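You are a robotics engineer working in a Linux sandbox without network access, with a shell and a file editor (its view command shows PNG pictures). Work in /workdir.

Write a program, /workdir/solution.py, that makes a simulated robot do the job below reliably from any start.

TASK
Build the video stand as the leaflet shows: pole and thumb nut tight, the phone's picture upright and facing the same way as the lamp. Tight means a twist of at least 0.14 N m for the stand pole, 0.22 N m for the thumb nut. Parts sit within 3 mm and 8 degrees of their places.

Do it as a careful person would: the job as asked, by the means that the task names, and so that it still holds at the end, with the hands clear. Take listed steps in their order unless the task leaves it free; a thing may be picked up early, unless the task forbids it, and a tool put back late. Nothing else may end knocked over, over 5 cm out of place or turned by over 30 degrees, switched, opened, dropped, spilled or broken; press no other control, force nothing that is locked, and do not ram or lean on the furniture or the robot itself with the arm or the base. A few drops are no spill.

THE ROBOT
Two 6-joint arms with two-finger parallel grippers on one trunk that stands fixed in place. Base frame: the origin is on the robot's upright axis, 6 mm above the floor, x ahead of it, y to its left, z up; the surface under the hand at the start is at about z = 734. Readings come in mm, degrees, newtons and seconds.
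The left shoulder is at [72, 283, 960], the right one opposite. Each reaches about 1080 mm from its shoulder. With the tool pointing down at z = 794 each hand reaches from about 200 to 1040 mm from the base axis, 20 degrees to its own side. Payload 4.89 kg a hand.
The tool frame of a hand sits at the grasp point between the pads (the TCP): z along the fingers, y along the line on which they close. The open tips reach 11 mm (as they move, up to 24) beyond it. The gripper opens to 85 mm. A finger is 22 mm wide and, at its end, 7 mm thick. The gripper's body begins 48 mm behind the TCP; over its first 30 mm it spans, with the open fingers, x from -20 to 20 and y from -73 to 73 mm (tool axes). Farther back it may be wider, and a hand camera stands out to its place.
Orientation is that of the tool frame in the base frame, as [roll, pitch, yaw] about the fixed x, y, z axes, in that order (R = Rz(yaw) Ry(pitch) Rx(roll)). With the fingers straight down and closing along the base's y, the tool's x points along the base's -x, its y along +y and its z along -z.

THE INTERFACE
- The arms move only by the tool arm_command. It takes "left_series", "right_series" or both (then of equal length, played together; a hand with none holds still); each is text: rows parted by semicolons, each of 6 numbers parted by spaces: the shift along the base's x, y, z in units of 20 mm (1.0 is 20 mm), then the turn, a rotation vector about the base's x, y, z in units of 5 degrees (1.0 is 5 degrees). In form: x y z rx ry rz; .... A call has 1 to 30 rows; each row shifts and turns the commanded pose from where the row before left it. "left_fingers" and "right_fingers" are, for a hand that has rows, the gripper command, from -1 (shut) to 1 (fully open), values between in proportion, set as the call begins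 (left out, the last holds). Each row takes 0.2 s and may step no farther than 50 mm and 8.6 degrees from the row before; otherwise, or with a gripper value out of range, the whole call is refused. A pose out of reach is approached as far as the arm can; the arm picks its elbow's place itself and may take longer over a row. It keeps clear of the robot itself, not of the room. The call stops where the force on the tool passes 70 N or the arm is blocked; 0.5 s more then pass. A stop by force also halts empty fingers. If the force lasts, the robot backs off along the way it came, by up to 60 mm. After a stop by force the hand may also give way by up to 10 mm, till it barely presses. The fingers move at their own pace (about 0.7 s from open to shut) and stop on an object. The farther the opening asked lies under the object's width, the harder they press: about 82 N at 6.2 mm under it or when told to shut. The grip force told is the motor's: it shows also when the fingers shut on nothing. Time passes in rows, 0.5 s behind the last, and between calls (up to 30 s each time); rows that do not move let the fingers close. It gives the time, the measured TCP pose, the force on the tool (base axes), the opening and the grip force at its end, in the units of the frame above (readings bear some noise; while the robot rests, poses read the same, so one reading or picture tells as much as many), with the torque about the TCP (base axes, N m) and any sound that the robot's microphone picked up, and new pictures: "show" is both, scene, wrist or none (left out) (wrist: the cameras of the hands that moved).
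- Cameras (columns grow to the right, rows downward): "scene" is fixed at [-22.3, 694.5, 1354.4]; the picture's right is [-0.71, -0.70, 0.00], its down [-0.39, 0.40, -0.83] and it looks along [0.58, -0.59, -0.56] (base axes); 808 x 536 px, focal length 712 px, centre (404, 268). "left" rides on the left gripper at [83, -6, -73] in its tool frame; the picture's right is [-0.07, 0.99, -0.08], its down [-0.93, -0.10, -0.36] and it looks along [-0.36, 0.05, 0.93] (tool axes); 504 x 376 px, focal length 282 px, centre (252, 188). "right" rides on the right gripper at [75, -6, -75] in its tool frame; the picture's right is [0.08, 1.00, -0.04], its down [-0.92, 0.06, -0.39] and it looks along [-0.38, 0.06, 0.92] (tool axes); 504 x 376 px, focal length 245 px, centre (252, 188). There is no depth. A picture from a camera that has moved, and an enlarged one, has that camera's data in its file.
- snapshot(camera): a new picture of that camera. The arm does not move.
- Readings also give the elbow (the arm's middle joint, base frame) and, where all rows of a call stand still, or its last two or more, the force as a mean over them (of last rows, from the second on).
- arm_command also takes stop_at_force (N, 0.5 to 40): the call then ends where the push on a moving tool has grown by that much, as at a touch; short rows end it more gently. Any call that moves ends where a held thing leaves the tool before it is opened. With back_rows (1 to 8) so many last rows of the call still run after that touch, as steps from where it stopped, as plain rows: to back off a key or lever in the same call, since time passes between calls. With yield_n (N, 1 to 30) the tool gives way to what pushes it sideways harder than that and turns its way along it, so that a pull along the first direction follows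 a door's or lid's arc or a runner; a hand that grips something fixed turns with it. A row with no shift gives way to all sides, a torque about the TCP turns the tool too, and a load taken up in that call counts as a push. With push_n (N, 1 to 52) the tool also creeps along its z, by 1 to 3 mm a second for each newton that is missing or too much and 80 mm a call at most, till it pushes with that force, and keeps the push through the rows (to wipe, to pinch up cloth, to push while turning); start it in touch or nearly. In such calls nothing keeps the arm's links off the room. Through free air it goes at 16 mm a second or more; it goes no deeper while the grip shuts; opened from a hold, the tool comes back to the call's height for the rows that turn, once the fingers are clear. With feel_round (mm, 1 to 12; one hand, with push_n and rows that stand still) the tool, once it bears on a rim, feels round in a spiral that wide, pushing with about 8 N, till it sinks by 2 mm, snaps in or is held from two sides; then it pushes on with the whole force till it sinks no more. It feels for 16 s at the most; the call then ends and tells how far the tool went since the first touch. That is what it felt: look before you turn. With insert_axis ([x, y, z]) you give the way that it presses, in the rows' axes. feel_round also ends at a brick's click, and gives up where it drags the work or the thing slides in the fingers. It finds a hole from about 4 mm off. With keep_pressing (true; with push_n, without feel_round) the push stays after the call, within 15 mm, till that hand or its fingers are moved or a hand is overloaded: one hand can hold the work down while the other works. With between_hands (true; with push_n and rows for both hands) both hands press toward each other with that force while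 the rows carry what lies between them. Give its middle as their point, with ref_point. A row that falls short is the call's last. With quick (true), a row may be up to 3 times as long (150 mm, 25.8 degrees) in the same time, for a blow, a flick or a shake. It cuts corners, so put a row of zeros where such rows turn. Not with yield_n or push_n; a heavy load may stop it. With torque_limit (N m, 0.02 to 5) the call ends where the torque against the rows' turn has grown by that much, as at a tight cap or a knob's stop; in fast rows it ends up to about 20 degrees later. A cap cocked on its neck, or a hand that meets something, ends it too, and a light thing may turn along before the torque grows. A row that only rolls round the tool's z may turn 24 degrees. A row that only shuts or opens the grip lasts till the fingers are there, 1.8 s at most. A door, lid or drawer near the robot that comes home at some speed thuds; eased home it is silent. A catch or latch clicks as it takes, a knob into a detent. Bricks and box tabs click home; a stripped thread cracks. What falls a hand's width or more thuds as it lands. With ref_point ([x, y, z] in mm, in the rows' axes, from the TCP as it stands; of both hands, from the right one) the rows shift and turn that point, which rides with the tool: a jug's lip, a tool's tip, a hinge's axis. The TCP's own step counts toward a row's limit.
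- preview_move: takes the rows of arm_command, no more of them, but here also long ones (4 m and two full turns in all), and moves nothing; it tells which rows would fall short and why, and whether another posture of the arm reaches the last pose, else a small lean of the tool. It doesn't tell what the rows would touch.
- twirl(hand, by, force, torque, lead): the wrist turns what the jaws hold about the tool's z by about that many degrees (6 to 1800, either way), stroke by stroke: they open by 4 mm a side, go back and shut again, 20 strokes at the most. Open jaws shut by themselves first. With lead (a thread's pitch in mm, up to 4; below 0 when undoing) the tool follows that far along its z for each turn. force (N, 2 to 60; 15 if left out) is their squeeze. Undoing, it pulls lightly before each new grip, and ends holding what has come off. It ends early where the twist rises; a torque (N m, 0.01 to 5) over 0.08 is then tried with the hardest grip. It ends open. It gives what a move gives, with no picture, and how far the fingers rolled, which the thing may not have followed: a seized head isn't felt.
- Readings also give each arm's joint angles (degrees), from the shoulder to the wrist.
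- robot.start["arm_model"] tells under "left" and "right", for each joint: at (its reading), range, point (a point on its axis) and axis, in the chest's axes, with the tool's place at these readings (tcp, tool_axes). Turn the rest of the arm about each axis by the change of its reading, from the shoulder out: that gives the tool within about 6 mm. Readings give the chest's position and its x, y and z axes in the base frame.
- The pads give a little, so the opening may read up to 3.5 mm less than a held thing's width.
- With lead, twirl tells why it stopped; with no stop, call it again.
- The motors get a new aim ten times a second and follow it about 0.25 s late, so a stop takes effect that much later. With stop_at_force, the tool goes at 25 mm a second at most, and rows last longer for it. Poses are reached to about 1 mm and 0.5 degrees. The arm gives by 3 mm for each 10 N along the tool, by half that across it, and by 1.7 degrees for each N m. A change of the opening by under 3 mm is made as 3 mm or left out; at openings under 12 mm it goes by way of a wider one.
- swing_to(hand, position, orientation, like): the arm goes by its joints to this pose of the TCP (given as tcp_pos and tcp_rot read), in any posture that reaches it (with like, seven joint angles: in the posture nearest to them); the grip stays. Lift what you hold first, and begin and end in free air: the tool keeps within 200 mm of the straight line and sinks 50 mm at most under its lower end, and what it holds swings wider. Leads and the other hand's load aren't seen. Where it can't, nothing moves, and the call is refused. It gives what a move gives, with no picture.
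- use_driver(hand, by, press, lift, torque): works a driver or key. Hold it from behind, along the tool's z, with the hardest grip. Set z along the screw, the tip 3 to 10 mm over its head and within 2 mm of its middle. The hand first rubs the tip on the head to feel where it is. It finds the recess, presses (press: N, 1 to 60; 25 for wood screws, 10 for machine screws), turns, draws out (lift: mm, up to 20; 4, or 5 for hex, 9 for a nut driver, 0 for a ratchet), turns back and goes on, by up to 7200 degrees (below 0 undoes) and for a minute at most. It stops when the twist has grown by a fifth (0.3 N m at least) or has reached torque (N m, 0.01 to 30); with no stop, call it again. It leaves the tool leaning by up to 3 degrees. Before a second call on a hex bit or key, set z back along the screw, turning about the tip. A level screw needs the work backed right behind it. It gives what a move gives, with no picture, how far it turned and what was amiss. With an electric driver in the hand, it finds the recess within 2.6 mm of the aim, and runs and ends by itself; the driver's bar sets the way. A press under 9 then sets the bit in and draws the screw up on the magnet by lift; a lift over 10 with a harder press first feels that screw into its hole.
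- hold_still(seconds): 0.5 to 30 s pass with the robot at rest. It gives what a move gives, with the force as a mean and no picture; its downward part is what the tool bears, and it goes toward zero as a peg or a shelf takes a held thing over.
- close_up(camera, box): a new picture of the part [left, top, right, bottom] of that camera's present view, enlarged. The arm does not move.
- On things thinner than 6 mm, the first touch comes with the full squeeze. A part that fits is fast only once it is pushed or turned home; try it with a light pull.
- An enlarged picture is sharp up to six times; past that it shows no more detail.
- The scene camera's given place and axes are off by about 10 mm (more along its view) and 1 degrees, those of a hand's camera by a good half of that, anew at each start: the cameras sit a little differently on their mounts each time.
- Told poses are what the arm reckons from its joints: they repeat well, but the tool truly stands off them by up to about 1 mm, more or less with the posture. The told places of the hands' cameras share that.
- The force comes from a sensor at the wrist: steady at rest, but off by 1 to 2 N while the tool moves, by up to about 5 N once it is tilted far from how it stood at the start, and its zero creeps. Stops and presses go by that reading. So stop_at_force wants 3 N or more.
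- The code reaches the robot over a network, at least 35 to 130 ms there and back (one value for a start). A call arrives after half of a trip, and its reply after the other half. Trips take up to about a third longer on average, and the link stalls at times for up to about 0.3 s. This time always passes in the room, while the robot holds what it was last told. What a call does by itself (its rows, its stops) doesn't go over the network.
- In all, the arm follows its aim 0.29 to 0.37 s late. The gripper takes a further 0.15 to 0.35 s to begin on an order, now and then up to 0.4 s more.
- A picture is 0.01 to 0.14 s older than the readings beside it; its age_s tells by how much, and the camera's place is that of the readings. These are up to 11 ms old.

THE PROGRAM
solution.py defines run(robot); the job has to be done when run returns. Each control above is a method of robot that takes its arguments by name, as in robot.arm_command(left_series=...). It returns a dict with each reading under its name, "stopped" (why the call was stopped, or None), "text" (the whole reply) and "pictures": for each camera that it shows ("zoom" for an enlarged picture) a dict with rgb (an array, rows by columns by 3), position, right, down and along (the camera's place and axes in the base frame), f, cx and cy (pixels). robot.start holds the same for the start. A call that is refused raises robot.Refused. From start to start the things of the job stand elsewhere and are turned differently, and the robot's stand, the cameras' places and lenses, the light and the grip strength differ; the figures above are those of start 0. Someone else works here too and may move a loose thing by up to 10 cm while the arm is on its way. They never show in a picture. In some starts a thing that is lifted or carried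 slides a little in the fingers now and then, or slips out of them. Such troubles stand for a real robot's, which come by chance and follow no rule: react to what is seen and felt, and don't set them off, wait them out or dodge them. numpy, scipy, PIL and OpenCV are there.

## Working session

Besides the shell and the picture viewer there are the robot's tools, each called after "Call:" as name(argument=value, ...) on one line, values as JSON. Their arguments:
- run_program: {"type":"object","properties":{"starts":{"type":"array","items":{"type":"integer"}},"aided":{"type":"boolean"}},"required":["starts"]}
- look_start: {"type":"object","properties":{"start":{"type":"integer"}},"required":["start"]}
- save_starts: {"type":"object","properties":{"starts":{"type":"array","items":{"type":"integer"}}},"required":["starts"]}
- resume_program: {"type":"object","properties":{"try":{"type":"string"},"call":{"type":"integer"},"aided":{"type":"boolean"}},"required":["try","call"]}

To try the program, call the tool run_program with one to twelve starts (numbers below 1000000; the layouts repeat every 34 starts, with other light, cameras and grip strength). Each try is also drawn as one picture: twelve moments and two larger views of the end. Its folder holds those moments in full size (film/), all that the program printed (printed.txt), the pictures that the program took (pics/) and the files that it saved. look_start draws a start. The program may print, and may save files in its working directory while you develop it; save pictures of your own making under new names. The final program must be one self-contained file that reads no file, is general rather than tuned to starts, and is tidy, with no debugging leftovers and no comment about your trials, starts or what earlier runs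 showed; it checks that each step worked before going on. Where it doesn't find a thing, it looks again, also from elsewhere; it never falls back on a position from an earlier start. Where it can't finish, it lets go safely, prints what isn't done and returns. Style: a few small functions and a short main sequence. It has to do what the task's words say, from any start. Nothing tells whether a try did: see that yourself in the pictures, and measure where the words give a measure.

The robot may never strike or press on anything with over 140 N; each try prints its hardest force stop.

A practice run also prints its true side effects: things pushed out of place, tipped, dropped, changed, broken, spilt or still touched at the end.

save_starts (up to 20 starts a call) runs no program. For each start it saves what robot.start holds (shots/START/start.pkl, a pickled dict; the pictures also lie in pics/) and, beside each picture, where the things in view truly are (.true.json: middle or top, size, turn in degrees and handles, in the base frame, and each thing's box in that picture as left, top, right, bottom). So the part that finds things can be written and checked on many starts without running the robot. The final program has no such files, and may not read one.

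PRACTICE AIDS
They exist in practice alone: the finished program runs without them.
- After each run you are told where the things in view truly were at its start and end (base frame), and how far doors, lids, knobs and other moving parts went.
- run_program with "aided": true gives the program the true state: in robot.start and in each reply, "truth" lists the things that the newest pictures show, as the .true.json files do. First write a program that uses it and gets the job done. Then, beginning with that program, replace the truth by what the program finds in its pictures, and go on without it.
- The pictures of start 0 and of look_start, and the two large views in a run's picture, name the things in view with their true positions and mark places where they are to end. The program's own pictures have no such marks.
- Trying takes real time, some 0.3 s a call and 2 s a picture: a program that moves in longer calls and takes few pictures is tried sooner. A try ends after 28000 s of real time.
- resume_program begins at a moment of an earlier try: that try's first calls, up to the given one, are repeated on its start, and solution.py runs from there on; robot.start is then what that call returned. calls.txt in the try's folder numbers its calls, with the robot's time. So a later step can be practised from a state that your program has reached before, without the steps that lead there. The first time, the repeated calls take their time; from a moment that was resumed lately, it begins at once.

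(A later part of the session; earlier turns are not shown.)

```bash
cd /workdir && wc -l src/*.py dev/*.py && cat build.sh && cat src/a_geometry.py src/b_parts.py
```

```text
   193 src/a_geometry.py
   149 src/b_parts.py
   167 src/c_arm.py
   276 src/d_vision.py
   158 src/e_bench.py
   181 src/f_search.py
   142 src/g_plan.py
   154 src/h_handle.py
    92 src/i_main.py
    74 dev/base0.py
    18 dev/board.py
    22 dev/board2.py
    40 dev/cal0.py
  1601 dev/core.py
    80 dev/dims.py
    14 dev/exp.py
    18 dev/exp_common.py
    70 dev/fake.py
    70 dev/geo0.py
    81 dev/hooks.py
     5 dev/main_survey.py
    11 dev/main_x.py
    27 dev/off.py
    13 dev/t1.py
    17 dev/t2.py
    21 dev/t3.py
     4 dev/t4.py
    27 dev/t5.py
    16 dev/t6.py
    53 dev/trace.py
  3794 total
#!/bin/bash
# build.sh            -> final program;  build.sh dev [main]  -> with logging hooks (and another main)
cd /workdir
python - "$@" <<'PY'
import sys,glob
files=sorted(glob.glob('src/*.py'))
core="\n\n\n".join(open(f).read().strip("\n") for f in files)+"\n"
open('dev/core.py','w').write(core+"\n\n"+open('dev/hooks.py').read())
out=core
if len(sys.argv)>1:
    for f in ['dev/hooks.py']+[f'dev/{n}.py' for n in sys.argv[2:]]: out+="\n\n"+open(f).read()
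open('solution.py','w').write(out)
compile(out,'solution.py','exec')
PY
"""Builds the live video stand in the order of its leaflet.

The hand cameras find each part by matching a model of it to their pictures. Grips and paths are chosen for their
clearance, a part is measured again in the hand above its seat, and every step is checked by camera or by force.
Lengths are in mm, angles in degrees and forces in N; a pose is a 4 x 4 matrix, in the base frame unless said.
"""
from contextlib import suppress
from dataclasses import dataclass, replace
from functools import cached_property, lru_cache
from itertools import islice, pairwise, product

import cv2
import numpy as np
from numpy.linalg import inv, norm
from scipy import ndimage
from scipy.spatial import ConvexHull, KDTree
from scipy.spatial.transform import Rotation


class Setback(Exception):
    """A step did not go as planned."""


# ---------------------------------------------------------------- geometry

X, Y, Z = np.eye(3)


def pose(shift=(0, 0, 0), turn=(0, 0, 0)):
    matrix = np.eye(4)
    matrix[:3, :3] = cv2.Rodrigues(np.radians(turn))[0]
    matrix[:3, 3] = shift
    return matrix


def put(frame, points):
    return points @ frame[:3, :3].T + frame[:3, 3]


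def unit(vectors):
    return vectors / (norm(vectors, axis=-1, keepdims=True) + 1e-12)


def turn_between(start, end):
    """The rotation vector that turns one pose into the other."""
    return Rotation.from_matrix(end[:3, :3] @ start[:3, :3].T).as_rotvec(degrees=True)


def angle_between(a, b):
    return np.degrees(np.arccos(np.clip(unit(a) @ unit(b), -1, 1)))


def alike(a, b, distance, angle):
    return norm(a[:3, 3] - b[:3, 3]) < distance and norm(turn_between(a, b)) < angle


def heading(frame):
    return np.degrees(np.arctan2(frame[1, 0], frame[0, 0]))


def turned(frame, turn, pivot):
    return pose(pivot, turn) @ pose(-pivot) @ frame


def line(start, end, step=45):
    """Poses on the straight way to the end, each within one row of the one before."""
    shift, turn = end[:3, 3] - start[:3, 3], turn_between(start, end)
    count = int(max(norm(shift) / step, norm(turn) / 8)) + 1
    return [pose(shift * t) @ turned(start, turn * t, start[:3, 3]) for t in np.arange(1, count + 1) / count]


def in_rows(stations):
    """A path through the stations in as few rows as the arm takes."""
    kept = [stations[0]]
    for here, after in pairwise(stations[1:]):
        if len(line(kept[-1], after)) > 2:
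            kept.append(here)
    return [tool for a, b in pairwise(kept + stations[-1:]) for tool in line(a, b)]


def best_first(scored):
    return sorted(scored, key=lambda item: -item[0])


def first_of(results):
    return next(filter(None, results), None)


def thinned(items, most):
    return items if len(items) <= most else items[np.linspace(0, len(items) - 1, most).astype(int)]


def box(x, y, z, at=(0, 0)):
    """The corners of a box; x and y are half widths or ranges, z is a range."""
    spans = [(-span, span) if np.isscalar(span) else span for span in (x, y, z)]
    return np.array(list(product(*spans)), float) + (*at, 0)


def rod(*rings, at=(0, 0)):
    """The corners of a round body, from rings of (radius, height)."""
    a = np.linspace(0, 2 * np.pi, 4 * int(2.5 * np.sqrt(rings[0][0])), endpoint=False)
    return np.vstack([np.c_[r * np.cos(a), r * np.sin(a), z + 0 * a] for r, z in rings]) + (*at, 0)


def patch(x, y, z, at=(0, 0)):
    return box(x, y, (z - 0.01, z + 0.02), at)


def spot(radius, z, at=(0, 0)):
    return rod((radius, z - 0.01), (radius, z + 0.02), at=at)


class Shape:
    """A body made of convex solids, each given as (colour, corners)."""

    def __init__(self, *solids):
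        self.colours = [colour for colour, _ in solids]
        self.hulls = [ConvexHull(corners) for _, corners in solids]
        self.steps = [np.clip(np.ptp(corners, axis=0).max() / 60, 1.5, 6) for _, corners in solids]
        planes = [np.unique(hull.equations.round(5), axis=0) for hull in self.hulls]
        self.planes = np.vstack(planes)
        self.firsts = np.cumsum([0] + [len(p) for p in planes[:-1]])
        self.corners = np.vstack([corners for _, corners in solids])
        self.middle = (self.corners.min(0) + self.corners.max(0)) / 2
        self.radius = norm(self.corners - self.middle, axis=1).max()

    @cached_property
    def edges(self):
        """Samples along the edges: points, tangents, the normals of the two faces that meet there, and colours."""
        samples = []
        for hull, step, colour in zip(self.hulls, self.steps, self.colours):
            for (face, k), other in np.ndenumerate(hull.neighbors):
                normals = hull.equations[[face, other], :3]
                a, b = hull.points[np.delete(hull.simplices[face], k)]
                if other > face and normals[0] @ normals[1] < 0.9999 and norm(b - a) > 0.3:
                    count = max(1, round(norm(b - a) / step))
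                    samples += [(a + (b - a) * (i + 0.5) / count, unit(b - a), *normals, colour) for i in range(count)]
        return [np.array(column) for column in zip(*samples)]

    @cached_property
    def skin(self):
        """Samples of the outer faces: points, normals and colours."""
        random, samples, colours = np.random.default_rng(0), [], []
        for hull, step, colour in zip(self.hulls, self.steps, self.colours):
            a, b, c = hull.points[hull.simplices.T]
            areas = norm(np.cross(b - a, c - a), axis=1)
            faces = random.choice(len(areas), int(hull.area / step ** 2 / 3), p=areas / areas.sum())
            points = np.einsum("nk,nkj->nj", random.dirichlet((1, 1, 1), len(faces)), hull.points[hull.simplices[faces]])
            samples.append(np.c_[points, hull.equations[faces, :3]])
            colours += [colour] * len(faces)
        points, normals = np.hsplit(np.vstack(samples), 2)
        outer = self.gap(points + 0.005 * normals) > 0
        return points[outer], normals[outer], np.array(colours)[outer]

    @cached_property
    def cloud(self):
        """Evenly spread points that stand for the body in clearance checks."""
        points = np.vstack([self.corners, self.edges[0], self.skin[0]])
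        return points[np.unique((points / 3).round(), axis=0, return_index=True)[1]]

    def gap(self, points):
        """How far each point lies outside the body."""
        heights = self.planes[:, :3] @ points.T + self.planes[:, 3:]
        return np.min([rows.max(0) for rows in np.split(heights, self.firsts[1:])], axis=0)

    def hides(self, points, eye):
        """Whether the body lies between each point and the eye; the eye's own housing does not count."""
        near = points @ self.planes[:, :3].T + self.planes[:, 3]
        drop = near - (self.planes[:, :3] @ eye + self.planes[:, 3]) + 1e-9
        crossing = near / drop
        enters = np.maximum.reduceat(np.where(drop > 0, crossing, 0), self.firsts, axis=1)
        leaves = np.minimum.reduceat(np.where(drop < 0, crossing, 1), self.firsts, axis=1)
        return (enters < np.minimum(leaves, 1 - 25 / norm(points - eye, axis=1, keepdims=True))).any(1)

    def seen_edges(self, eye, most):
        """Points on the edges that show from the eye, the way out across each and, on the outline, the colour within."""
        points, _, left, right, _ = self.edges
        a, b = ((eye - points) * left).sum(1) > 0, ((eye - points) * right).sum(1) > 0
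        chosen = thinned(np.flatnonzero((a != b) | (a & ((left * right).sum(1) < 0.6))), most)
        chosen = chosen[~self.hides(points[chosen] + 0.1 * (left[chosen] + right[chosen]), eye)]
        points, tangents, left, right, colours = (column[chosen] for column in self.edges)
        across = unit(np.cross(tangents, points - eye))
        across *= np.sign((across * (left + right)).sum(1, keepdims=True) + 1e-9)
        return points, across, np.where(self.hides(2 * (points + across) - eye, eye), ANY, colours)

    def seen_skin(self, eye, most):
        """Points and colours of the coloured faces that show from the eye."""
        points, normals, colours = self.skin
        facing = thinned(np.flatnonzero(((unit(eye - points) * normals).sum(1) > 0.3) & (colours != ANY)), most)
        facing = facing[~self.hides(points[facing] + 0.1 * normals[facing], eye)]
        return points[facing], colours[facing]


# ---------------------------------------------------------------- the parts
# Each model has its origin under its middle or peg, z up and -y to the front. All of a set share one size factor.

DARK, PALE, BEIGE, BLUE, RED, YELLOW, GREEN, ANY = range(8)
ROUND = 15      # the step in which a round part's turn about its own axis is tried
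BOARD_HALF, BOARD_TOP = np.array([330, 150]), 12
PEG = box(5.9, 5.9, (0, 11))
BAR_SOCKETS = (-105, 0), (105, 0), (0, -48)
BOARD_SOCKETS = (-268, 90), (-178, 90), (-228, 5), (168, 5), (230, 5)


@dataclass(frozen=True)
class Grip:
    point: tuple            # lies between the pads
    width: float
    yaws: tuple             # lines on which the fingers may close; 0 is the part's x
    depths: tuple           # how far the tips may reach past the point, best first
    squeeze: float = 8      # how far under the width the fingers are told to go
    roll: float = 0         # 90 where the fingers close along the part's z instead of its y


@dataclass(frozen=True)
class Kind:
    shape: Shape                # the colour of its first solid is what the search goes by
    symmetry: int = 360         # the turn about z after which it looks the same
    rests: tuple = ((0, 0),)    # the tilts about x and y in which it lies still
    grips: tuple = ()
    depth: float = 0            # how far it sinks into or over its seat
    torque: float = 0           # N m to screw it tight with, if it has a thread
    twins: tuple = ()           # turns about its middle after which it looks much the same


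def rounded(x, y, z, radius):
    """A plate in the x-z plane with round corners."""
    cuts = radius * (1 - np.sin(np.radians([0, 30, 60, 90])))
    return np.vstack([box(x - a, y, (z[0] + b, z[1] - b)) for a, b in zip(cuts, cuts[::-1])])


ALL_ROUND = tuple(range(0, 180, ROUND))
ON_ANY_SIDE = (0, 0), (90, 0), (180, 0)

BOARD = Kind(Shape(
    (BEIGE, box(*BOARD_HALF, (0, BOARD_TOP))), (ANY, rod((16, 12), (16, 24), at=(292, 5))),
    (ANY, box(23.5, 11.6, (12, 24), (232, -70))), (ANY, box(72.6, 11.8, (12, 26), (232, 94))),
    (ANY, box(36.5, 7, (12, 24), (168, -110))), *[(ANY, box(15.5, 15.5, (12, 23.5), at)) for at in BOARD_SOCKETS],
    *[(ANY, patch(7.3, 7.3, 23.5, at)) for at in BOARD_SOCKETS]))
BOARD_OUTLINE = Kind(Shape((BEIGE, np.r_[box(*BOARD_HALF, (5, 11.8)), box(*BOARD_HALF - 0.2, (5, 12))])))
LEAFLET = Kind(Shape(
    (RED, spot(9.7, 0.04, (105.5, 45.4))), (YELLOW, spot(9.7, 0.04, (167.5, 45.4))), (DARK, spot(34.2, 0, (105.5, 45.4))),
    (ANY, box(210, (0, 297), (-2, 0)))), rests=((60, 0),))
FOOT = Kind(Shape(
    (DARK, rod((58, 2), (58, 12), (54, 16))), (ANY, rod((4, 16), (4, 26), (3, 28)))), ROUND)
POLE = Kind(Shape(
    (DARK, rod((13.1, 22), (13.1, 50))), (PALE, rod((13, 0), (13, 22))), (PALE, rod((13, 50), (13, 58), (12, 59))),
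    (ANY, rod((4, 59), (4, 80), (3, 81)))), ROUND, ((0, 0), (90, 0)),
    (Grip((0, 0, 38), 26, ALL_ROUND, (12, 6, 2)),), depth=10, torque=0.26)
BAR = Kind(Shape(
    (DARK, rounded(123, (0, 12), (-16, 16), 6)[:, [0, 2, 1]]), (DARK, box(10, (-38, -16), (0, 12))),
    (ANY, box(10, (-58, -38), (0, 12))), (ANY, spot(4.2, 12)),
    *[(ANY, patch(half, half, 12, at)) for at in BAR_SOCKETS for half in (10, 7.2)]),
    grips=tuple(Grip((x, 0, 6), 32, (90,), (4,)) for x in (26, -26, 45, -45)), depth=22)
NUT = Kind(Shape(
    (RED, rod((15.9, 4), (15.9, 16))), (RED, rod((10, 0), (10, 4))), (ANY, spot(4.3, 16))), ROUND, (*ON_ANY_SIDE, (28, 0)),
    (Grip((0, 0, 10), 31, ALL_ROUND, (7, 4, 1)),), depth=10, torque=0.36, twins=(X * 180,))
RISER = Kind(Shape(
    (BLUE, box(10, 10, (11, 39.5))), (BLUE, PEG), (ANY, patch(7.25, 7.25, 39.5))), 90, ON_ANY_SIDE,
    (Grip((0, 0, 28), 20, (0, 90), (10, 5, 1)),), depth=11)
CRADLE = Kind(Shape(
    (DARK, box(70.4, 8.55, (11, 31.6))), (DARK, PEG), (DARK, patch(67.8, 6, 31.6))), 180, (*ON_ANY_SIDE, (50, 0), (0, 9)),
    (*[Grip((x, 0, 21.3), 17.1, (90,), (7, 3)) for x in (0, 20, -20)],
     *[Grip((x, 0, 21.3), 20.6, (90,), (6, 2), roll=90) for x in (30, -30, 45, -45)]), depth=11)
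HOLDER = Kind(Shape(
    (RED, rod((14, 14), (14, 35), (8, 11))), (RED, PEG), (ANY, spot(11.9, 35))), 90, (*ON_ANY_SIDE, (60, 0), (44, 44)),
    (Grip((0, 0, 25), 28, ALL_ROUND, (9, 5, 2)),), depth=11, twins=(Z * 22, Z * 45, Z * 68))
LAMP = Kind(Shape(
    (DARK, box(21, (6, 23.7), (14, 40))), (DARK, box(35, 6, (14, 60))), (DARK, box(35, (-13, 23.7), (11, 14))),
    (DARK, PEG), (DARK, patch(19.6, (7.4, 22.5), 40)), (PALE, box(29.3, (-6.02, -5.99), (17.5, 57.5))),
    *[(DARK, box(4, (-13, -10.5), (14, 60), (x, 0))) for x in (31, -31)],
    *[(DARK, box(1.7, (-10.5, -6), (14, 58), (x, 0))) for x in (33.3, -33.3)]),
    rests=((0, 0), (21, 0), (-31, 0), (93, 0), (-90, 0), (-131, 0), (180, 0), (0, 21), (0, -21), (0, 90), (0, -90)),
    grips=(Grip((0, 0, 40), 70, (0,), (10, 5, 0)), Grip((0, 0, 52), 12, (90,), (9,))), depth=11)
MICROPHONE = Kind(Shape(
    (DARK, rod((10, 1), (10, 44))), (PALE, rod((10, 44), (10, 62), (8, 65)))), ROUND, ON_ANY_SIDE,
    (Grip((0, 0, 48), 20, ALL_ROUND, (10, 5, 1)),), depth=18)
BATTERY = Kind(Shape(
    (GREEN, np.r_[box(17.7, 5, (50, 57)), box(16.7, 6, (50, 57)), box(16.7, 5, (50, 58))]),
    (ANY, np.r_[box(17.7, 5, (0, 50)), box(16.7, 6, (0, 50))])), 180, (*ON_ANY_SIDE, (0, 90)),
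    (Grip((0, 0, 46), 35.4, (0,), (6, 2, -1.5)), Grip((0, 0, 46), 12, (90,), (8, -1.5))), depth=24)
DIFFUSER = Kind(Shape(
    (YELLOW, np.r_[box(31, 1.5, (3, 54)), box(28, 1.5, (0, 57))])), 180, ((0, 0), (90, 0)),
    (Grip((0, 0, 51), 3, (90,), (3,)), Grip((0, 0, 16), 62, (0,), (0.5,))), depth=44)
WINDSCREEN = Kind(Shape(
    (YELLOW, rod((16.5, 0), (16.5, 29), (13, 34), (6, 37)))), ROUND, (*ON_ANY_SIDE, (28, 0)),
    (Grip((0, 0, 25), 33, ALL_ROUND, (8, 4), squeeze=4),), depth=26)
PHONE = Kind(Shape(
    (GREEN, rounded(66, 4.2, (0, 64), 7)), (ANY, box(62, (-4.22, -4.19), (3, 61)))), 180, ((0, 0), (90, 0), (-90, 0)),
    (Grip((0, 0, 50), 8.4, (90,), (10,), squeeze=5), *[Grip((x, 0, 32), 64, (90,), (2.5,), roll=90) for x in (40, -40)]),
    depth=14)


@dataclass(eq=False)
class Thing:
    name: str
    kind: Kind
    parent: "Thing" = None      # what it is fitted to
    seat: tuple = None          # where its origin then lies on that
    play: int = 360             # the step of the turns about z in which it may sit there
    pose: np.ndarray = None     # None while its place is not known
    size: float = 1.0
    fitted: bool = False

    @property
    def shape(self):
        return self.kind.shape

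    @property
    def frame(self):
        """Takes points of the model to the base frame."""
        return self.pose * (self.size, self.size, self.size, 1)

    @property
    def middle(self):
        return put(self.frame, self.shape.middle)

    def seats(self):
        """All poses in which it sits properly on its parent."""
        return [self.parent.pose @ pose(np.multiply(self.seat, self.size), Z * turn) for turn in range(0, 360, self.play)]


def kit():
    """The parts in the leaflet's order."""
    foot = Thing("stand foot", FOOT, fitted=True)
    pole = Thing("stand pole", POLE, foot, (0, 0, 18.2), ROUND)
    bar = Thing("cross bar", BAR, pole, (0, 0, 59), ROUND)
    nut = Thing("thumb nut", NUT, pole, (0, 0, 71), ROUND)
    lamp_riser = Thing("lamp's riser", RISER, bar, (*BAR_SOCKETS[0], 1), 90)
    mic_riser = Thing("microphone's riser", RISER, bar, (*BAR_SOCKETS[1], 1), 90)
    cradle = Thing("phone cradle", CRADLE, bar, (*BAR_SOCKETS[2], 1), 180)
    holder = Thing("microphone holder", HOLDER, mic_riser, (0, 0, 28.5), 90)
    lamp = Thing("video lamp", LAMP, lamp_riser, (0, 0, 28.5))
    microphone = Thing("microphone", MICROPHONE, holder, (0, 0, 17), ROUND)
    diffuser = Thing("amber diffuser", DIFFUSER, lamp, (0, -8.3, 16), 180)
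    battery = Thing("lamp battery", BATTERY, lamp, (0, 15, 16), 180)
    windscreen = Thing("windscreen", WINDSCREEN, microphone, (0, 0, 38.5), ROUND)
    phone = Thing("demo phone", PHONE, cradle, (0, 0, 17.6))
    return [foot, pole, bar, nut, lamp_riser, mic_riser, cradle, holder, lamp, microphone, diffuser, battery,
            windscreen, phone]
```

```bash
cd /workdir && cat src/c_arm.py src/d_vision.py
```

```text
# ---------------------------------------------------------------- the arms

OPEN = 85
LINK_RADIUS = 62
GIVE = 0.3      # how far the arm gives for each newton along the tool


def tip_reach(opening):
    """How far the finger tips reach beyond the TCP; they swing forward as they shut."""
    return np.sqrt(57 ** 2 - (opening / 2 - 5.2) ** 2) - 32.3


@lru_cache(maxsize=None)
def hand_shape(*openings):
    """The room that the hand takes, in the tool frame, as its fingers move between these openings."""
    def finger(opening):
        y, z = opening / 2, tip_reach(opening)
        return [np.r_[box(11, (y, y + 7), (z - 38, z - 3)), box(8, (y, y + 7), (z - 38, z))],
                box(8, (y + 7, y + 14), (z - 38, z - 5)),
                np.r_[box(20, (y + 1, y + 18), (z - 52, z - 36)), box(15, (y + 1, y + 34), (z - 58, z - 42)),
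                      box(20, (y / 3, 57 + y / 2), (-90, -66))]]
    links = [np.vstack(corners) for corners in zip(*map(finger, openings))]
    body = [box(22, 44, (-100, -46)), rod((42, -310), (42, -96))[::4], box((-58, -30), 22, (-122, -76)),
            box((64, 106), 25, (-122, -74)), box((30, 80), 15, (-130, -102))]
    return Shape(*[(DARK, corners) for corners in links + [link * (1, -1, 1) for link in links] + body])


def camera_pose(picture):
    axes = np.array([picture["right"], picture["down"], picture["along"]]).T
    return pose(picture["position"], Rotation.from_matrix(axes).as_rotvec(degrees=True))


class Arm:
    def __init__(self, robot, side):
        start = robot.start
        self.robot, self.side, self.sign = robot, side, 1 if side == "left" else -1
        self.model = {key: np.array(value, float) for key, value in start["arm_model"][side].items()}
        self.chest = pose(start["chest position"])
        self.aim = None             # the commanded pose, from which the next rows count
        self.load = None            # the thing in the fingers
        self.hold = None            # its pose in the tool frame
        self.grip = 0               # the opening at which the fingers met it
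        self.source = None          # its pose at that time
        self.barred = []            # poses that it has turned out not to reach
        self.read(start)
        self.mount = inv(self.tool) @ camera_pose(start["pictures"][side])
        self.focal = start["pictures"][side]["f"]
        self.mount_error = np.eye(4)
        self.white = None           # the camera's colour cast

    @property
    def hand(self):
        return hand_shape(round(self.opening))

    @property
    def busy(self):
        return self.load is not None

    @property
    def eye(self):
        return (self.tool @ self.mount)[:3, 3]

    @property
    def roll(self):
        """The wrist's angle, counted about the tool's z."""
        return self.joints[6] * np.sign(self.model["axis"][6] @ self.model["tool_axes"][2])

    @property
    def bodies(self):
        """The hand and its load, each with its frame on the tool."""
        return [(self.hand, np.eye(4))] + ([(self.load.shape, inv(self.tool) @ self.load.frame)] if self.load else [])

    def read(self, reply):
        position, angles, joints, self.force, self.moment, self.opening = (reply[f"{self.side}_{key}"] for key in (
            "tcp_pos", "tcp_rot", "joint angles", "wrist_force", "moment", "opening"))
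        self.tool = pose(position, Rotation.from_euler("xyz", angles, degrees=True).as_rotvec(degrees=True))
        self.joints = np.array(joints)
        if self.aim is None or reply["stopped"] or not self.near(self.aim):
            self.aim = self.tool
        if self.load:
            self.load.pose = self.tool @ self.hold
            if self.opening < max(self.grip - 3.7, 0.4 * self.grip):
                lost, self.load = self.load, None
                raise Setback(f"the {lost.name} slipped out of the fingers")
        return reply

    def near(self, goal):
        return alike(self.tool, goal, 4, 2)

    def follow(self, poses, opening=None, **options):
        """Runs the tool through these poses, a row each; tells why it was stopped, if it was."""
        if opening is not None:
            options[f"{self.side}_fingers"] = float(np.clip(2 * opening / OPEN - 1, -1, 1))
        for first in range(0, len(poses), 30):
            part = poses[first:first + 30]
            rows = [np.r_[(b[:3, 3] - a[:3, 3]) / 20, turn_between(a, b) / 5] for a, b in zip([self.aim] + part, part)]
            series = "; ".join(" ".join(f"{value:.5f}" for value in row) for row in rows)
            self.aim = part[-1]
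            reply = self.read(self.robot.arm_command(**{f"{self.side}_series": series}, **options))
            if self.aim is not part[-1] or "push_n" in options:
                self.aim = self.tool
                break
        return reply["stopped"]

    def move(self, goal, step=45, **options):
        return self.follow(line(self.aim, goal, step) + [goal], **options)

    def reach(self, goal, step=45):
        """Moves to the goal and takes up what the joints' play leaves of the way."""
        self.move(goal, step)
        for _ in range(3):
            left = (goal - self.tool)[:3, 3]
            if alike(self.tool, goal, 10, 3) and norm(left * (1, 1, 0.3)) > 0.35:
                self.move(pose(0.8 * left) @ self.aim)

    def fingers(self, opening):
        return self.follow([self.aim], opening)

    def take(self, part, hold):
        self.load, self.hold, self.grip, self.source = part, hold, self.opening, part.pose

    def ease(self):
        """Takes off what is left of a downward push."""
        self.move(pose(Z * GIVE * self.force[2]) @ self.aim)
        self.aim = self.tool

    def forward(self, joints):
        """The tool's pose, and a point on each joint's axis with that axis."""
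        frame, points, axes = self.chest, [], []
        for point, axis, angle in zip(self.model["point"], self.model["axis"], joints - self.model["at"]):
            points.append(put(frame, point))
            axes.append(frame[:3, :3] @ axis)
            joint = pose(point, axis * angle)
            joint[:3, 3] -= joint[:3, :3] @ point
            frame = frame @ joint
        tool = frame @ pose(self.model["tcp"])
        tool[:3, :3] = tool[:3, :3] @ self.model["tool_axes"].T
        return tool, np.array(points), np.array(axes)

    def solve(self, goal, seed=None):
        """Joint angles that reach the goal in the arm's usual posture, well within their ranges, or None."""
        if seed is None and any(alike(goal, barred, 60, 12) for barred in self.barred):
            return None
        joints = np.array(self.model["at"] if seed is None else seed)
        for _ in range(25):
            tool, points, axes = self.forward(joints)
            error = np.r_[goal[:3, 3] - tool[:3, 3], 300 * cv2.Rodrigues(goal[:3, :3] @ tool[:3, :3].T)[0][:, 0]]
            if norm(error) < 1:
                if seed is None:
                    joints[6] = (joints[6] + 180) % 360 - 180
                low, high = self.model["range"].T
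                within = ((joints > low + 7) & (joints < high - 7)) | (low == high)
                return joints if within.all() and 20 < joints[5] < 160 and joints[3] > 15 else None
            jacobian = np.r_[np.cross(axes, tool[:3, 3] - points).T, 300 * axes.T]
            step = np.degrees(np.linalg.solve(jacobian.T @ jacobian + 10 * np.eye(7), jacobian.T @ error))
            joints += step * min(1, 30 / np.abs(step).max())
        return None

    def links(self, joints):
        """Centres of balls that cover the arm from the shoulder to the wrist."""
        _, points, axes = self.forward(joints)
        shoulder, elbow, wrist, knuckle = points[[1, 3, 4, 5]]
        beside = elbow + axes[1] * ((shoulder - elbow) @ axes[1])
        chain = [shoulder, beside, elbow, wrist, knuckle, points[6] + axes[6] * ((knuckle - points[6]) @ axes[6])]
        return np.vstack([np.linspace(a, b, int(norm(b - a) / 45) + 2) for a, b in zip(chain, chain[1:])])


# ---------------------------------------------------------------- seeing

PICTURE = np.array([504, 376])
DIRECTIONS = 8


def ramp(value, low, high):
    return np.clip((value - low) / (high - low), 0, 1)


def colour_cast(image):
    """The colour of grey in a picture: that of its bright pixels, the yellowish ones aside."""
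    pixels = image.reshape(-1, 3)[::7] + 1.0
    pixels = pixels[(pixels.sum(1) > np.median(pixels.sum(1)) * 0.8) & (pixels.max(1) < 250)]
    blueness = pixels[:, 2] / pixels.sum(1)
    grey = pixels[blueness > np.percentile(blueness, 60)]
    return np.median(grey / grey.mean(1, keepdims=True), axis=0)


def joined(first, second):
    """Two tiles one above the other, evened out in brightness along their seam."""
    gain = np.sqrt(np.median((first[-1].sum(1) + 1.0) / (second[0].sum(1) + 1.0)))
    return np.vstack([first / gain, second * gain])


def in_sight(points, eye, bodies):
    """Whether each point is behind none of the bodies, given as (shape, frame)."""
    shown, rays = np.ones(len(points), bool), unit(points - eye)
    for shape, frame in bodies:
        middle = put(frame, shape.middle) - eye
        passing = shown & (middle @ middle - (rays @ middle) ** 2 < shape.radius ** 2)
        if passing.any():
            shown[passing] = ~shape.hides(put(inv(frame), (points - 1.5 * rays)[passing]), put(inv(frame), eye))
    return shown


class View:
    """A hand camera's picture, with the camera's place and both hands as they stood."""

    def __init__(self, arm, picture, image, distance, hands):
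        self.arm, self.hands = arm, hands
        self.told, self.focal = camera_pose(picture), picture["f"]
        self.centre = np.array([picture["cx"], picture["cy"]]) - 0.5
        self.image = np.ascontiguousarray((image / arm.white).clip(0, 255).round(), np.uint8)
        self.grain = distance / self.focal      # mm for each pixel
        self.nudge = np.zeros(3)                # what is left of the camera's error in this one picture
        self.blurred = lru_cache(maxsize=3)(lambda sigma: cv2.GaussianBlur(self.image, (0, 0), sigma))

    @property
    def pose(self):
        return self.told @ self.arm.mount_error @ pose(self.nudge)

    @property
    def eye(self):
        return self.pose[:3, 3]

    def project(self, points):
        local = put(inv(self.pose), points)
        return local[..., :2] / np.maximum(local[..., 2:], 1) * self.focal + self.centre

    def frames(self, pixels):
        return ((pixels > 2) & (pixels < np.array(self.image.shape[1::-1]) - 3)).all(-1)

    def shows(self, points, others):
        """Whether the points are in the picture and not behind a hand or one of the other things."""
        bodies = self.hands + [(thing.shape, thing.frame) for thing in others]
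        return self.frames(self.project(points)) & in_sight(points, self.eye, bodies)

    @cached_property
    def clear(self):
        """The pixels that the hands leave free."""
        rows, columns = np.mgrid[4:self.image.shape[0]:8, 4:self.image.shape[1]:8]
        rays = np.c_[(np.c_[columns.ravel(), rows.ravel()] - self.centre) / self.focal, np.ones(rows.size)]
        free = self.shows(put(self.pose, rays * self.grain * self.focal), []).reshape(rows.shape)
        return cv2.resize(cv2.erode(free.astype(np.uint8), np.ones((3, 3))), self.image.shape[1::-1]) > 0

    @cached_property
    def colours(self):
        """For each of the parts' colours, how well each pixel has it, from 0 to 1."""
        hue, saturation, value = cv2.split(cv2.cvtColor(self.blurred(0.8) + np.float32(4), cv2.COLOR_RGB2HSV))
        value = value / np.percentile(value[::4, ::4], 85)

        def tint(middle, spread, least):
            off = np.abs((hue - middle + 180) % 360 - 180)
            return ramp(off, spread + 4, spread) * ramp(saturation, least - 0.06, least + 0.04) * ramp(value, 0.08, 0.16)
        tints = [tint(220, 20, 0.45), tint(-3, 19, 0.5), tint(44, 21, 0.4), tint(155, 40, 0.25)]
        plain = 1 - np.max(tints, axis=0)
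        beige = tint(45, 35, 0.11) * ramp(value, 0.3, 0.45) * plain
        return np.stack([ramp(value, 0.68, 0.48) * plain, ramp(value, 0.35, 0.55) * plain, beige, *tints]).astype(np.float16)

    @cached_property
    def evidence(self):
        """The colour maps and, after them, a map for each direction of how near an edge is; from -100 to 100."""
        image = self.blurred(max(0.8, 0.5 / self.grain))
        slope_x, slope_y = (cv2.Sobel(image, cv2.CV_32F, *order, scale=0.25) for order in ((1, 0), (0, 1)))
        scale, width = max(1, 0.6 / self.grain) / (image.mean(2) + 40), 2 * round(1.5 / self.grain) + 1
        maps = list(self.colours)
        for angle in np.arange(DIRECTIONS) * np.pi / DIRECTIONS:
            slope = cv2.addWeighted(slope_x, np.cos(angle), slope_y, np.sin(angle), 0)
            power = np.einsum("ijk,ijk->ij", slope, slope)
            aligned = power / (np.einsum("ijk,ijk->ij", slope_x, slope_x) + np.einsum("ijk,ijk->ij", slope_y, slope_y) + 1)
            strength = aligned ** 3 * power / (power + (0.2 / scale) ** 2)
            maps.append(cv2.blur(cv2.dilate(strength, np.ones((width, width))), (width, width)))
        return np.stack([((layer * 200 - 100) * self.clear).astype(np.int8) for layer in maps])

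    def sample(self, layers, pixels):
        columns, rows = np.moveaxis(pixels.round().astype(int), -1, 0)
        _, height, width = self.evidence.shape
        return self.evidence[layers, rows.clip(0, height - 1), columns.clip(0, width - 1)] * self.frames(pixels)

    def unexplained(self, colour, points, others):
        """Whether each point shows the colour where none of the other things would give it."""
        known = np.zeros(self.image.shape[:2], np.uint8)
        for thing in filter(self.covers, others):
            for own, hull in zip(thing.shape.colours, thing.shape.hulls):
                if own in (colour, ANY):
                    corners = self.project(put(thing.frame, hull.points)).clip(-1e4, 1e4).round().astype(np.int32)
                    cv2.fillConvexPoly(known, cv2.convexHull(corners), 1)
        pixels = self.project(points)
        known = ndimage.map_coordinates(cv2.dilate(known, np.ones((7, 7))), pixels.T[::-1], order=0)
        return (self.sample(colour, pixels) > 0) & (known == 0)

    def agreement(self, thing, places, origin):
        """A quick score for the thing, shifted from the origin to each of the places."""
        eye, shifts = put(inv(thing.frame), self.eye), (self.project(places) - self.project(origin))[:, None]
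        (edges, across, _), (skin, colours) = thing.shape.seen_edges(eye, 110), thing.shape.seen_skin(eye, 70)
        pixels = self.project(put(thing.frame, edges))
        right, down = (self.project(put(thing.frame, edges + across)) - pixels).T
        directions = ANY + np.round(np.arctan2(down, right) / np.pi * DIRECTIONS).astype(int) % DIRECTIONS
        return sum(self.sample(layers, at + shifts).sum(1) / max(1, len(layers))
                   for layers, at in [(directions, pixels), (colours, self.project(put(thing.frame, skin)))])

    def has(self, colours, pixels):
        """How well each pixel has its colour."""
        columns, rows = np.moveaxis(pixels.round().astype(int), -1, 0)
        _, height, width = self.colours.shape
        return self.colours[colours % ANY, rows.clip(0, height - 1), columns.clip(0, width - 1)].astype(float)

    def nearest_edges(self, points, across, colours, reach):
        """For points on a model's edges: how far off the pictured edge is, and how much it counts."""
        reach = max(reach, 3 * self.grain)
        steps, stride = np.linspace(-reach, reach, 25), reach / 12 / self.grain
        pixels = self.project(points[:, None] + across[:, None] * steps[:, None]).astype(np.float32)
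        profile = cv2.remap(self.blurred(max(0.7, round(0.6 * stride, 1))), pixels, None, cv2.INTER_CUBIC,
                            borderMode=cv2.BORDER_REPLICATE).astype(float)
        slope = norm(profile[:, 2:] - profile[:, :-2], axis=2) / min(1, stride)
        before, here, after = slope[:, :-2], slope[:, 1:-1], slope[:, 2:]
        contrast = (here / (profile[:, 2:-2].mean(2) + 40)) ** 2
        weights = ((here >= before) & (here > after)) * contrast / (contrast + 0.06)
        weights *= np.exp(-(1.5 * steps[2:-2] / reach) ** 2)
        aside = unit(pixels[:, -1:] - pixels[:, :1]) * (2 + stride)
        within, beyond = (self.has(colours[:, None], pixels[:, 2:-2] + way * aside) for way in (-1, 1))
        weights *= np.where(colours[:, None] == ANY, 0.7, (0.1 + 0.9 * within) * (1 - 0.7 * beyond * (colours[:, None] != PALE)))
        best = np.arange(len(points)), weights.argmax(1)
        between = np.clip(0.5 * (before - after)[best] / ((before - 2 * here + after)[best] - 1e-6), -1, 1)
        return steps[best[1] + 2] + between * reach / 12, weights[best]

    def outline(self, thing, others, reach):
        """The thing's edge points that show here and the way across each, with what nearest_edges tells about them."""
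        points, across, colours = thing.shape.seen_edges(put(inv(thing.frame), self.eye), 700)
        points, across = put(thing.frame, points), across @ thing.pose[:3, :3].T
        shown = self.shows(points, [other for other in others if other.name != thing.name])
        if not shown.any():
            return np.zeros((0, 3)), np.zeros((0, 3)), np.zeros(0), np.zeros(0)
        return (points[shown], across[shown], *self.nearest_edges(points[shown], across[shown], colours[shown], reach))

    def covers(self, thing):
        """The share of the thing that lies within the picture."""
        return self.frames(self.project(put(thing.frame, thinned(thing.shape.cloud, 80)))).mean()


def fit(groups, views, others, reaches, calibrate=False, level=()):
    """Moves each group of things as one until their edges lie on the pictured ones, in ever finer rounds.

    The first thing of a group counts most; if it is among the level ones, the group keeps its tilt. With calibrate,
    the cameras' mounts and the size of the very first thing are found as well. Gives each group's likeness.
    """
    arms = list(dict.fromkeys(view.arm for view in views))
    sizes = [6] * len(groups) + [3] * len(views) + [6] * len(arms) + [1]
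    keys = [id(item) for item in (*groups, *views, *arms)] + ["size"]
    slots = dict(zip(keys, np.split(np.arange(sum(sizes)), np.cumsum(sizes))))

    def motion(points, across, pivot):
        return np.c_[across, np.radians(np.cross(points - pivot, across))]

    for reach in reaches:
        blocks, offsets, weights = [np.zeros((0, sum(sizes)))], [[]], [[]]
        for view, group in product(views, groups):
            for thing in filter(view.covers, group):
                points, across, offset, weight = view.outline(thing, others, reach)
                block, axes = np.zeros((len(points), sum(sizes))), view.pose[:3, :3]
                block[:, slots[id(group)]] = motion(points, across, group[0].middle)
                block[:, slots[id(view)]] = -across @ axes
                if calibrate:
                    block[:, slots[id(view.arm)]] = -motion(points, across, view.eye) @ np.kron(np.eye(2), axes)
                    block[:, -1] = (thing is groups[0][0]) * (across * (points - thing.pose[:3, 3])).sum(1) / 300
                blocks.append(block)
                offsets.append(offset)
                weights.append(weight * (1 if thing is group[0] else 0.15))
        stiffness, pull = np.full(sum(sizes), 0.02), np.zeros(sum(sizes))
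        for view in views:
            stiffness[slots[id(view)]], pull[slots[id(view)]] = 8, -8 * view.nudge
        for group in groups:
            stiffness[slots[id(group)][3:5]] += 1e6 * (group[0] in level)
        step = robust_step(np.vstack(blocks), np.concatenate(offsets), np.concatenate(weights), stiffness, pull, reach)
        for group in groups:
            (shift, turn), pivot = step[slots[id(group)]].reshape(2, 3), group[0].middle
            for thing in group:
                thing.pose = pose(shift) @ turned(thing.pose, turn, pivot)
        for view in views:
            view.nudge = view.nudge + step[slots[id(view)]]
        for arm in arms:
            arm.mount_error = arm.mount_error @ pose(*step[slots[id(arm)]].reshape(2, 3))
        groups[0][0].size *= 1 + step[-1] / 300
    scores = [likeness(group, views, others) for group in groups]
    for view in views:
        view.nudge = np.zeros(3)
    return scores


def robust_step(jacobian, offsets, weights, stiffness, pull, reach):
    """Damped least squares that pays less and less heed to stray offsets."""
    step = np.zeros(len(stiffness))
    for spread in (0.8, 0.5, 0.3, 0.25, 0.25):
        weighted = jacobian.T * weights / (1 + ((offsets - jacobian @ step) / (spread * reach)) ** 2) ** 2
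        step = np.linalg.solve(weighted @ jacobian + np.diag(stiffness), weighted @ offsets + pull)
    return step


def likeness(group, views, others):
    """How well the pictures bear out the poses of these things, by their edges and colours, from 0 to 1."""
    edges, colours = [], []
    for thing, view in product(group, views):
        if view.covers(thing):
            edges += list(view.outline(thing, others, 1.5)[3])
            points, expected = thing.shape.seen_skin(put(inv(thing.frame), view.eye), 300)
            points = put(thing.frame, points)
            shown = view.shows(points, [other for other in others if other.name != thing.name])
            colours += list(view.has(expected[shown], view.project(points[shown])))
    return np.mean(edges) * np.mean(colours) if min(len(edges), len(colours)) > 15 else 0.0


def coloured(colour, views, grid):
    """Which points of the grid have the colour from most sides."""
    points = grid.reshape(-1, 3)
    left = np.arange(len(points))
    agree, differ = np.zeros((2, len(points)), int)
    for view in views:
        votes = view.sample(colour, view.project(points[left]))
        agree[left] += votes > 0
        differ[left] += votes < 0
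        left = left[differ[left] <= len(views) / 3]
    return ((agree >= 2) & (agree >= 1.5 * differ + 1)).reshape(grid.shape[:3])


def blobs(colour, views, grid, chosen, others):
    """Clumps of the chosen points whose colour the known things don't account for, largest first."""
    fresh = np.zeros(chosen.shape, int)
    fresh[chosen] = sum(view.unexplained(colour, grid[chosen], others).astype(int) for view in views)
    labels, points = ndimage.label(fresh >= 2)[0][fresh >= 2], grid[fresh >= 2]
    return sorted((points[labels == label] for label in np.unique(labels)), key=len, reverse=True)


def guesses(thing, tilt, views, places):
    """The thing at rest in this tilt, turned and placed in the two ways that match the pictures best, with scores."""
    anchor, middle, ranked = thing.shape.hulls[0].points.mean(0), places.mean(0), []
    upright = tilt[0] % 180 == 0 and tilt[1] == 0
    for yaw in range(0, thing.kind.symmetry if upright else 360, 5 if thing.shape.radius > 65 else ROUND):
        attitude = pose(turn=Z * yaw) @ pose(turn=(*tilt, 0))
        height = -put(attitude, thing.shape.corners - anchor)[:, 2].min() * thing.size * Z
        guess = replace(thing, pose=pose(middle + height) @ attitude @ pose(-anchor * thing.size))
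        score = sum(view.agreement(guess, places + height, middle + height) for view in views) + np.zeros(len(places))
        ranked.append((score.max(), replace(thing, pose=pose(places[score.argmax()] - middle) @ guess.pose)))
    return best_first(ranked)[:2]
```

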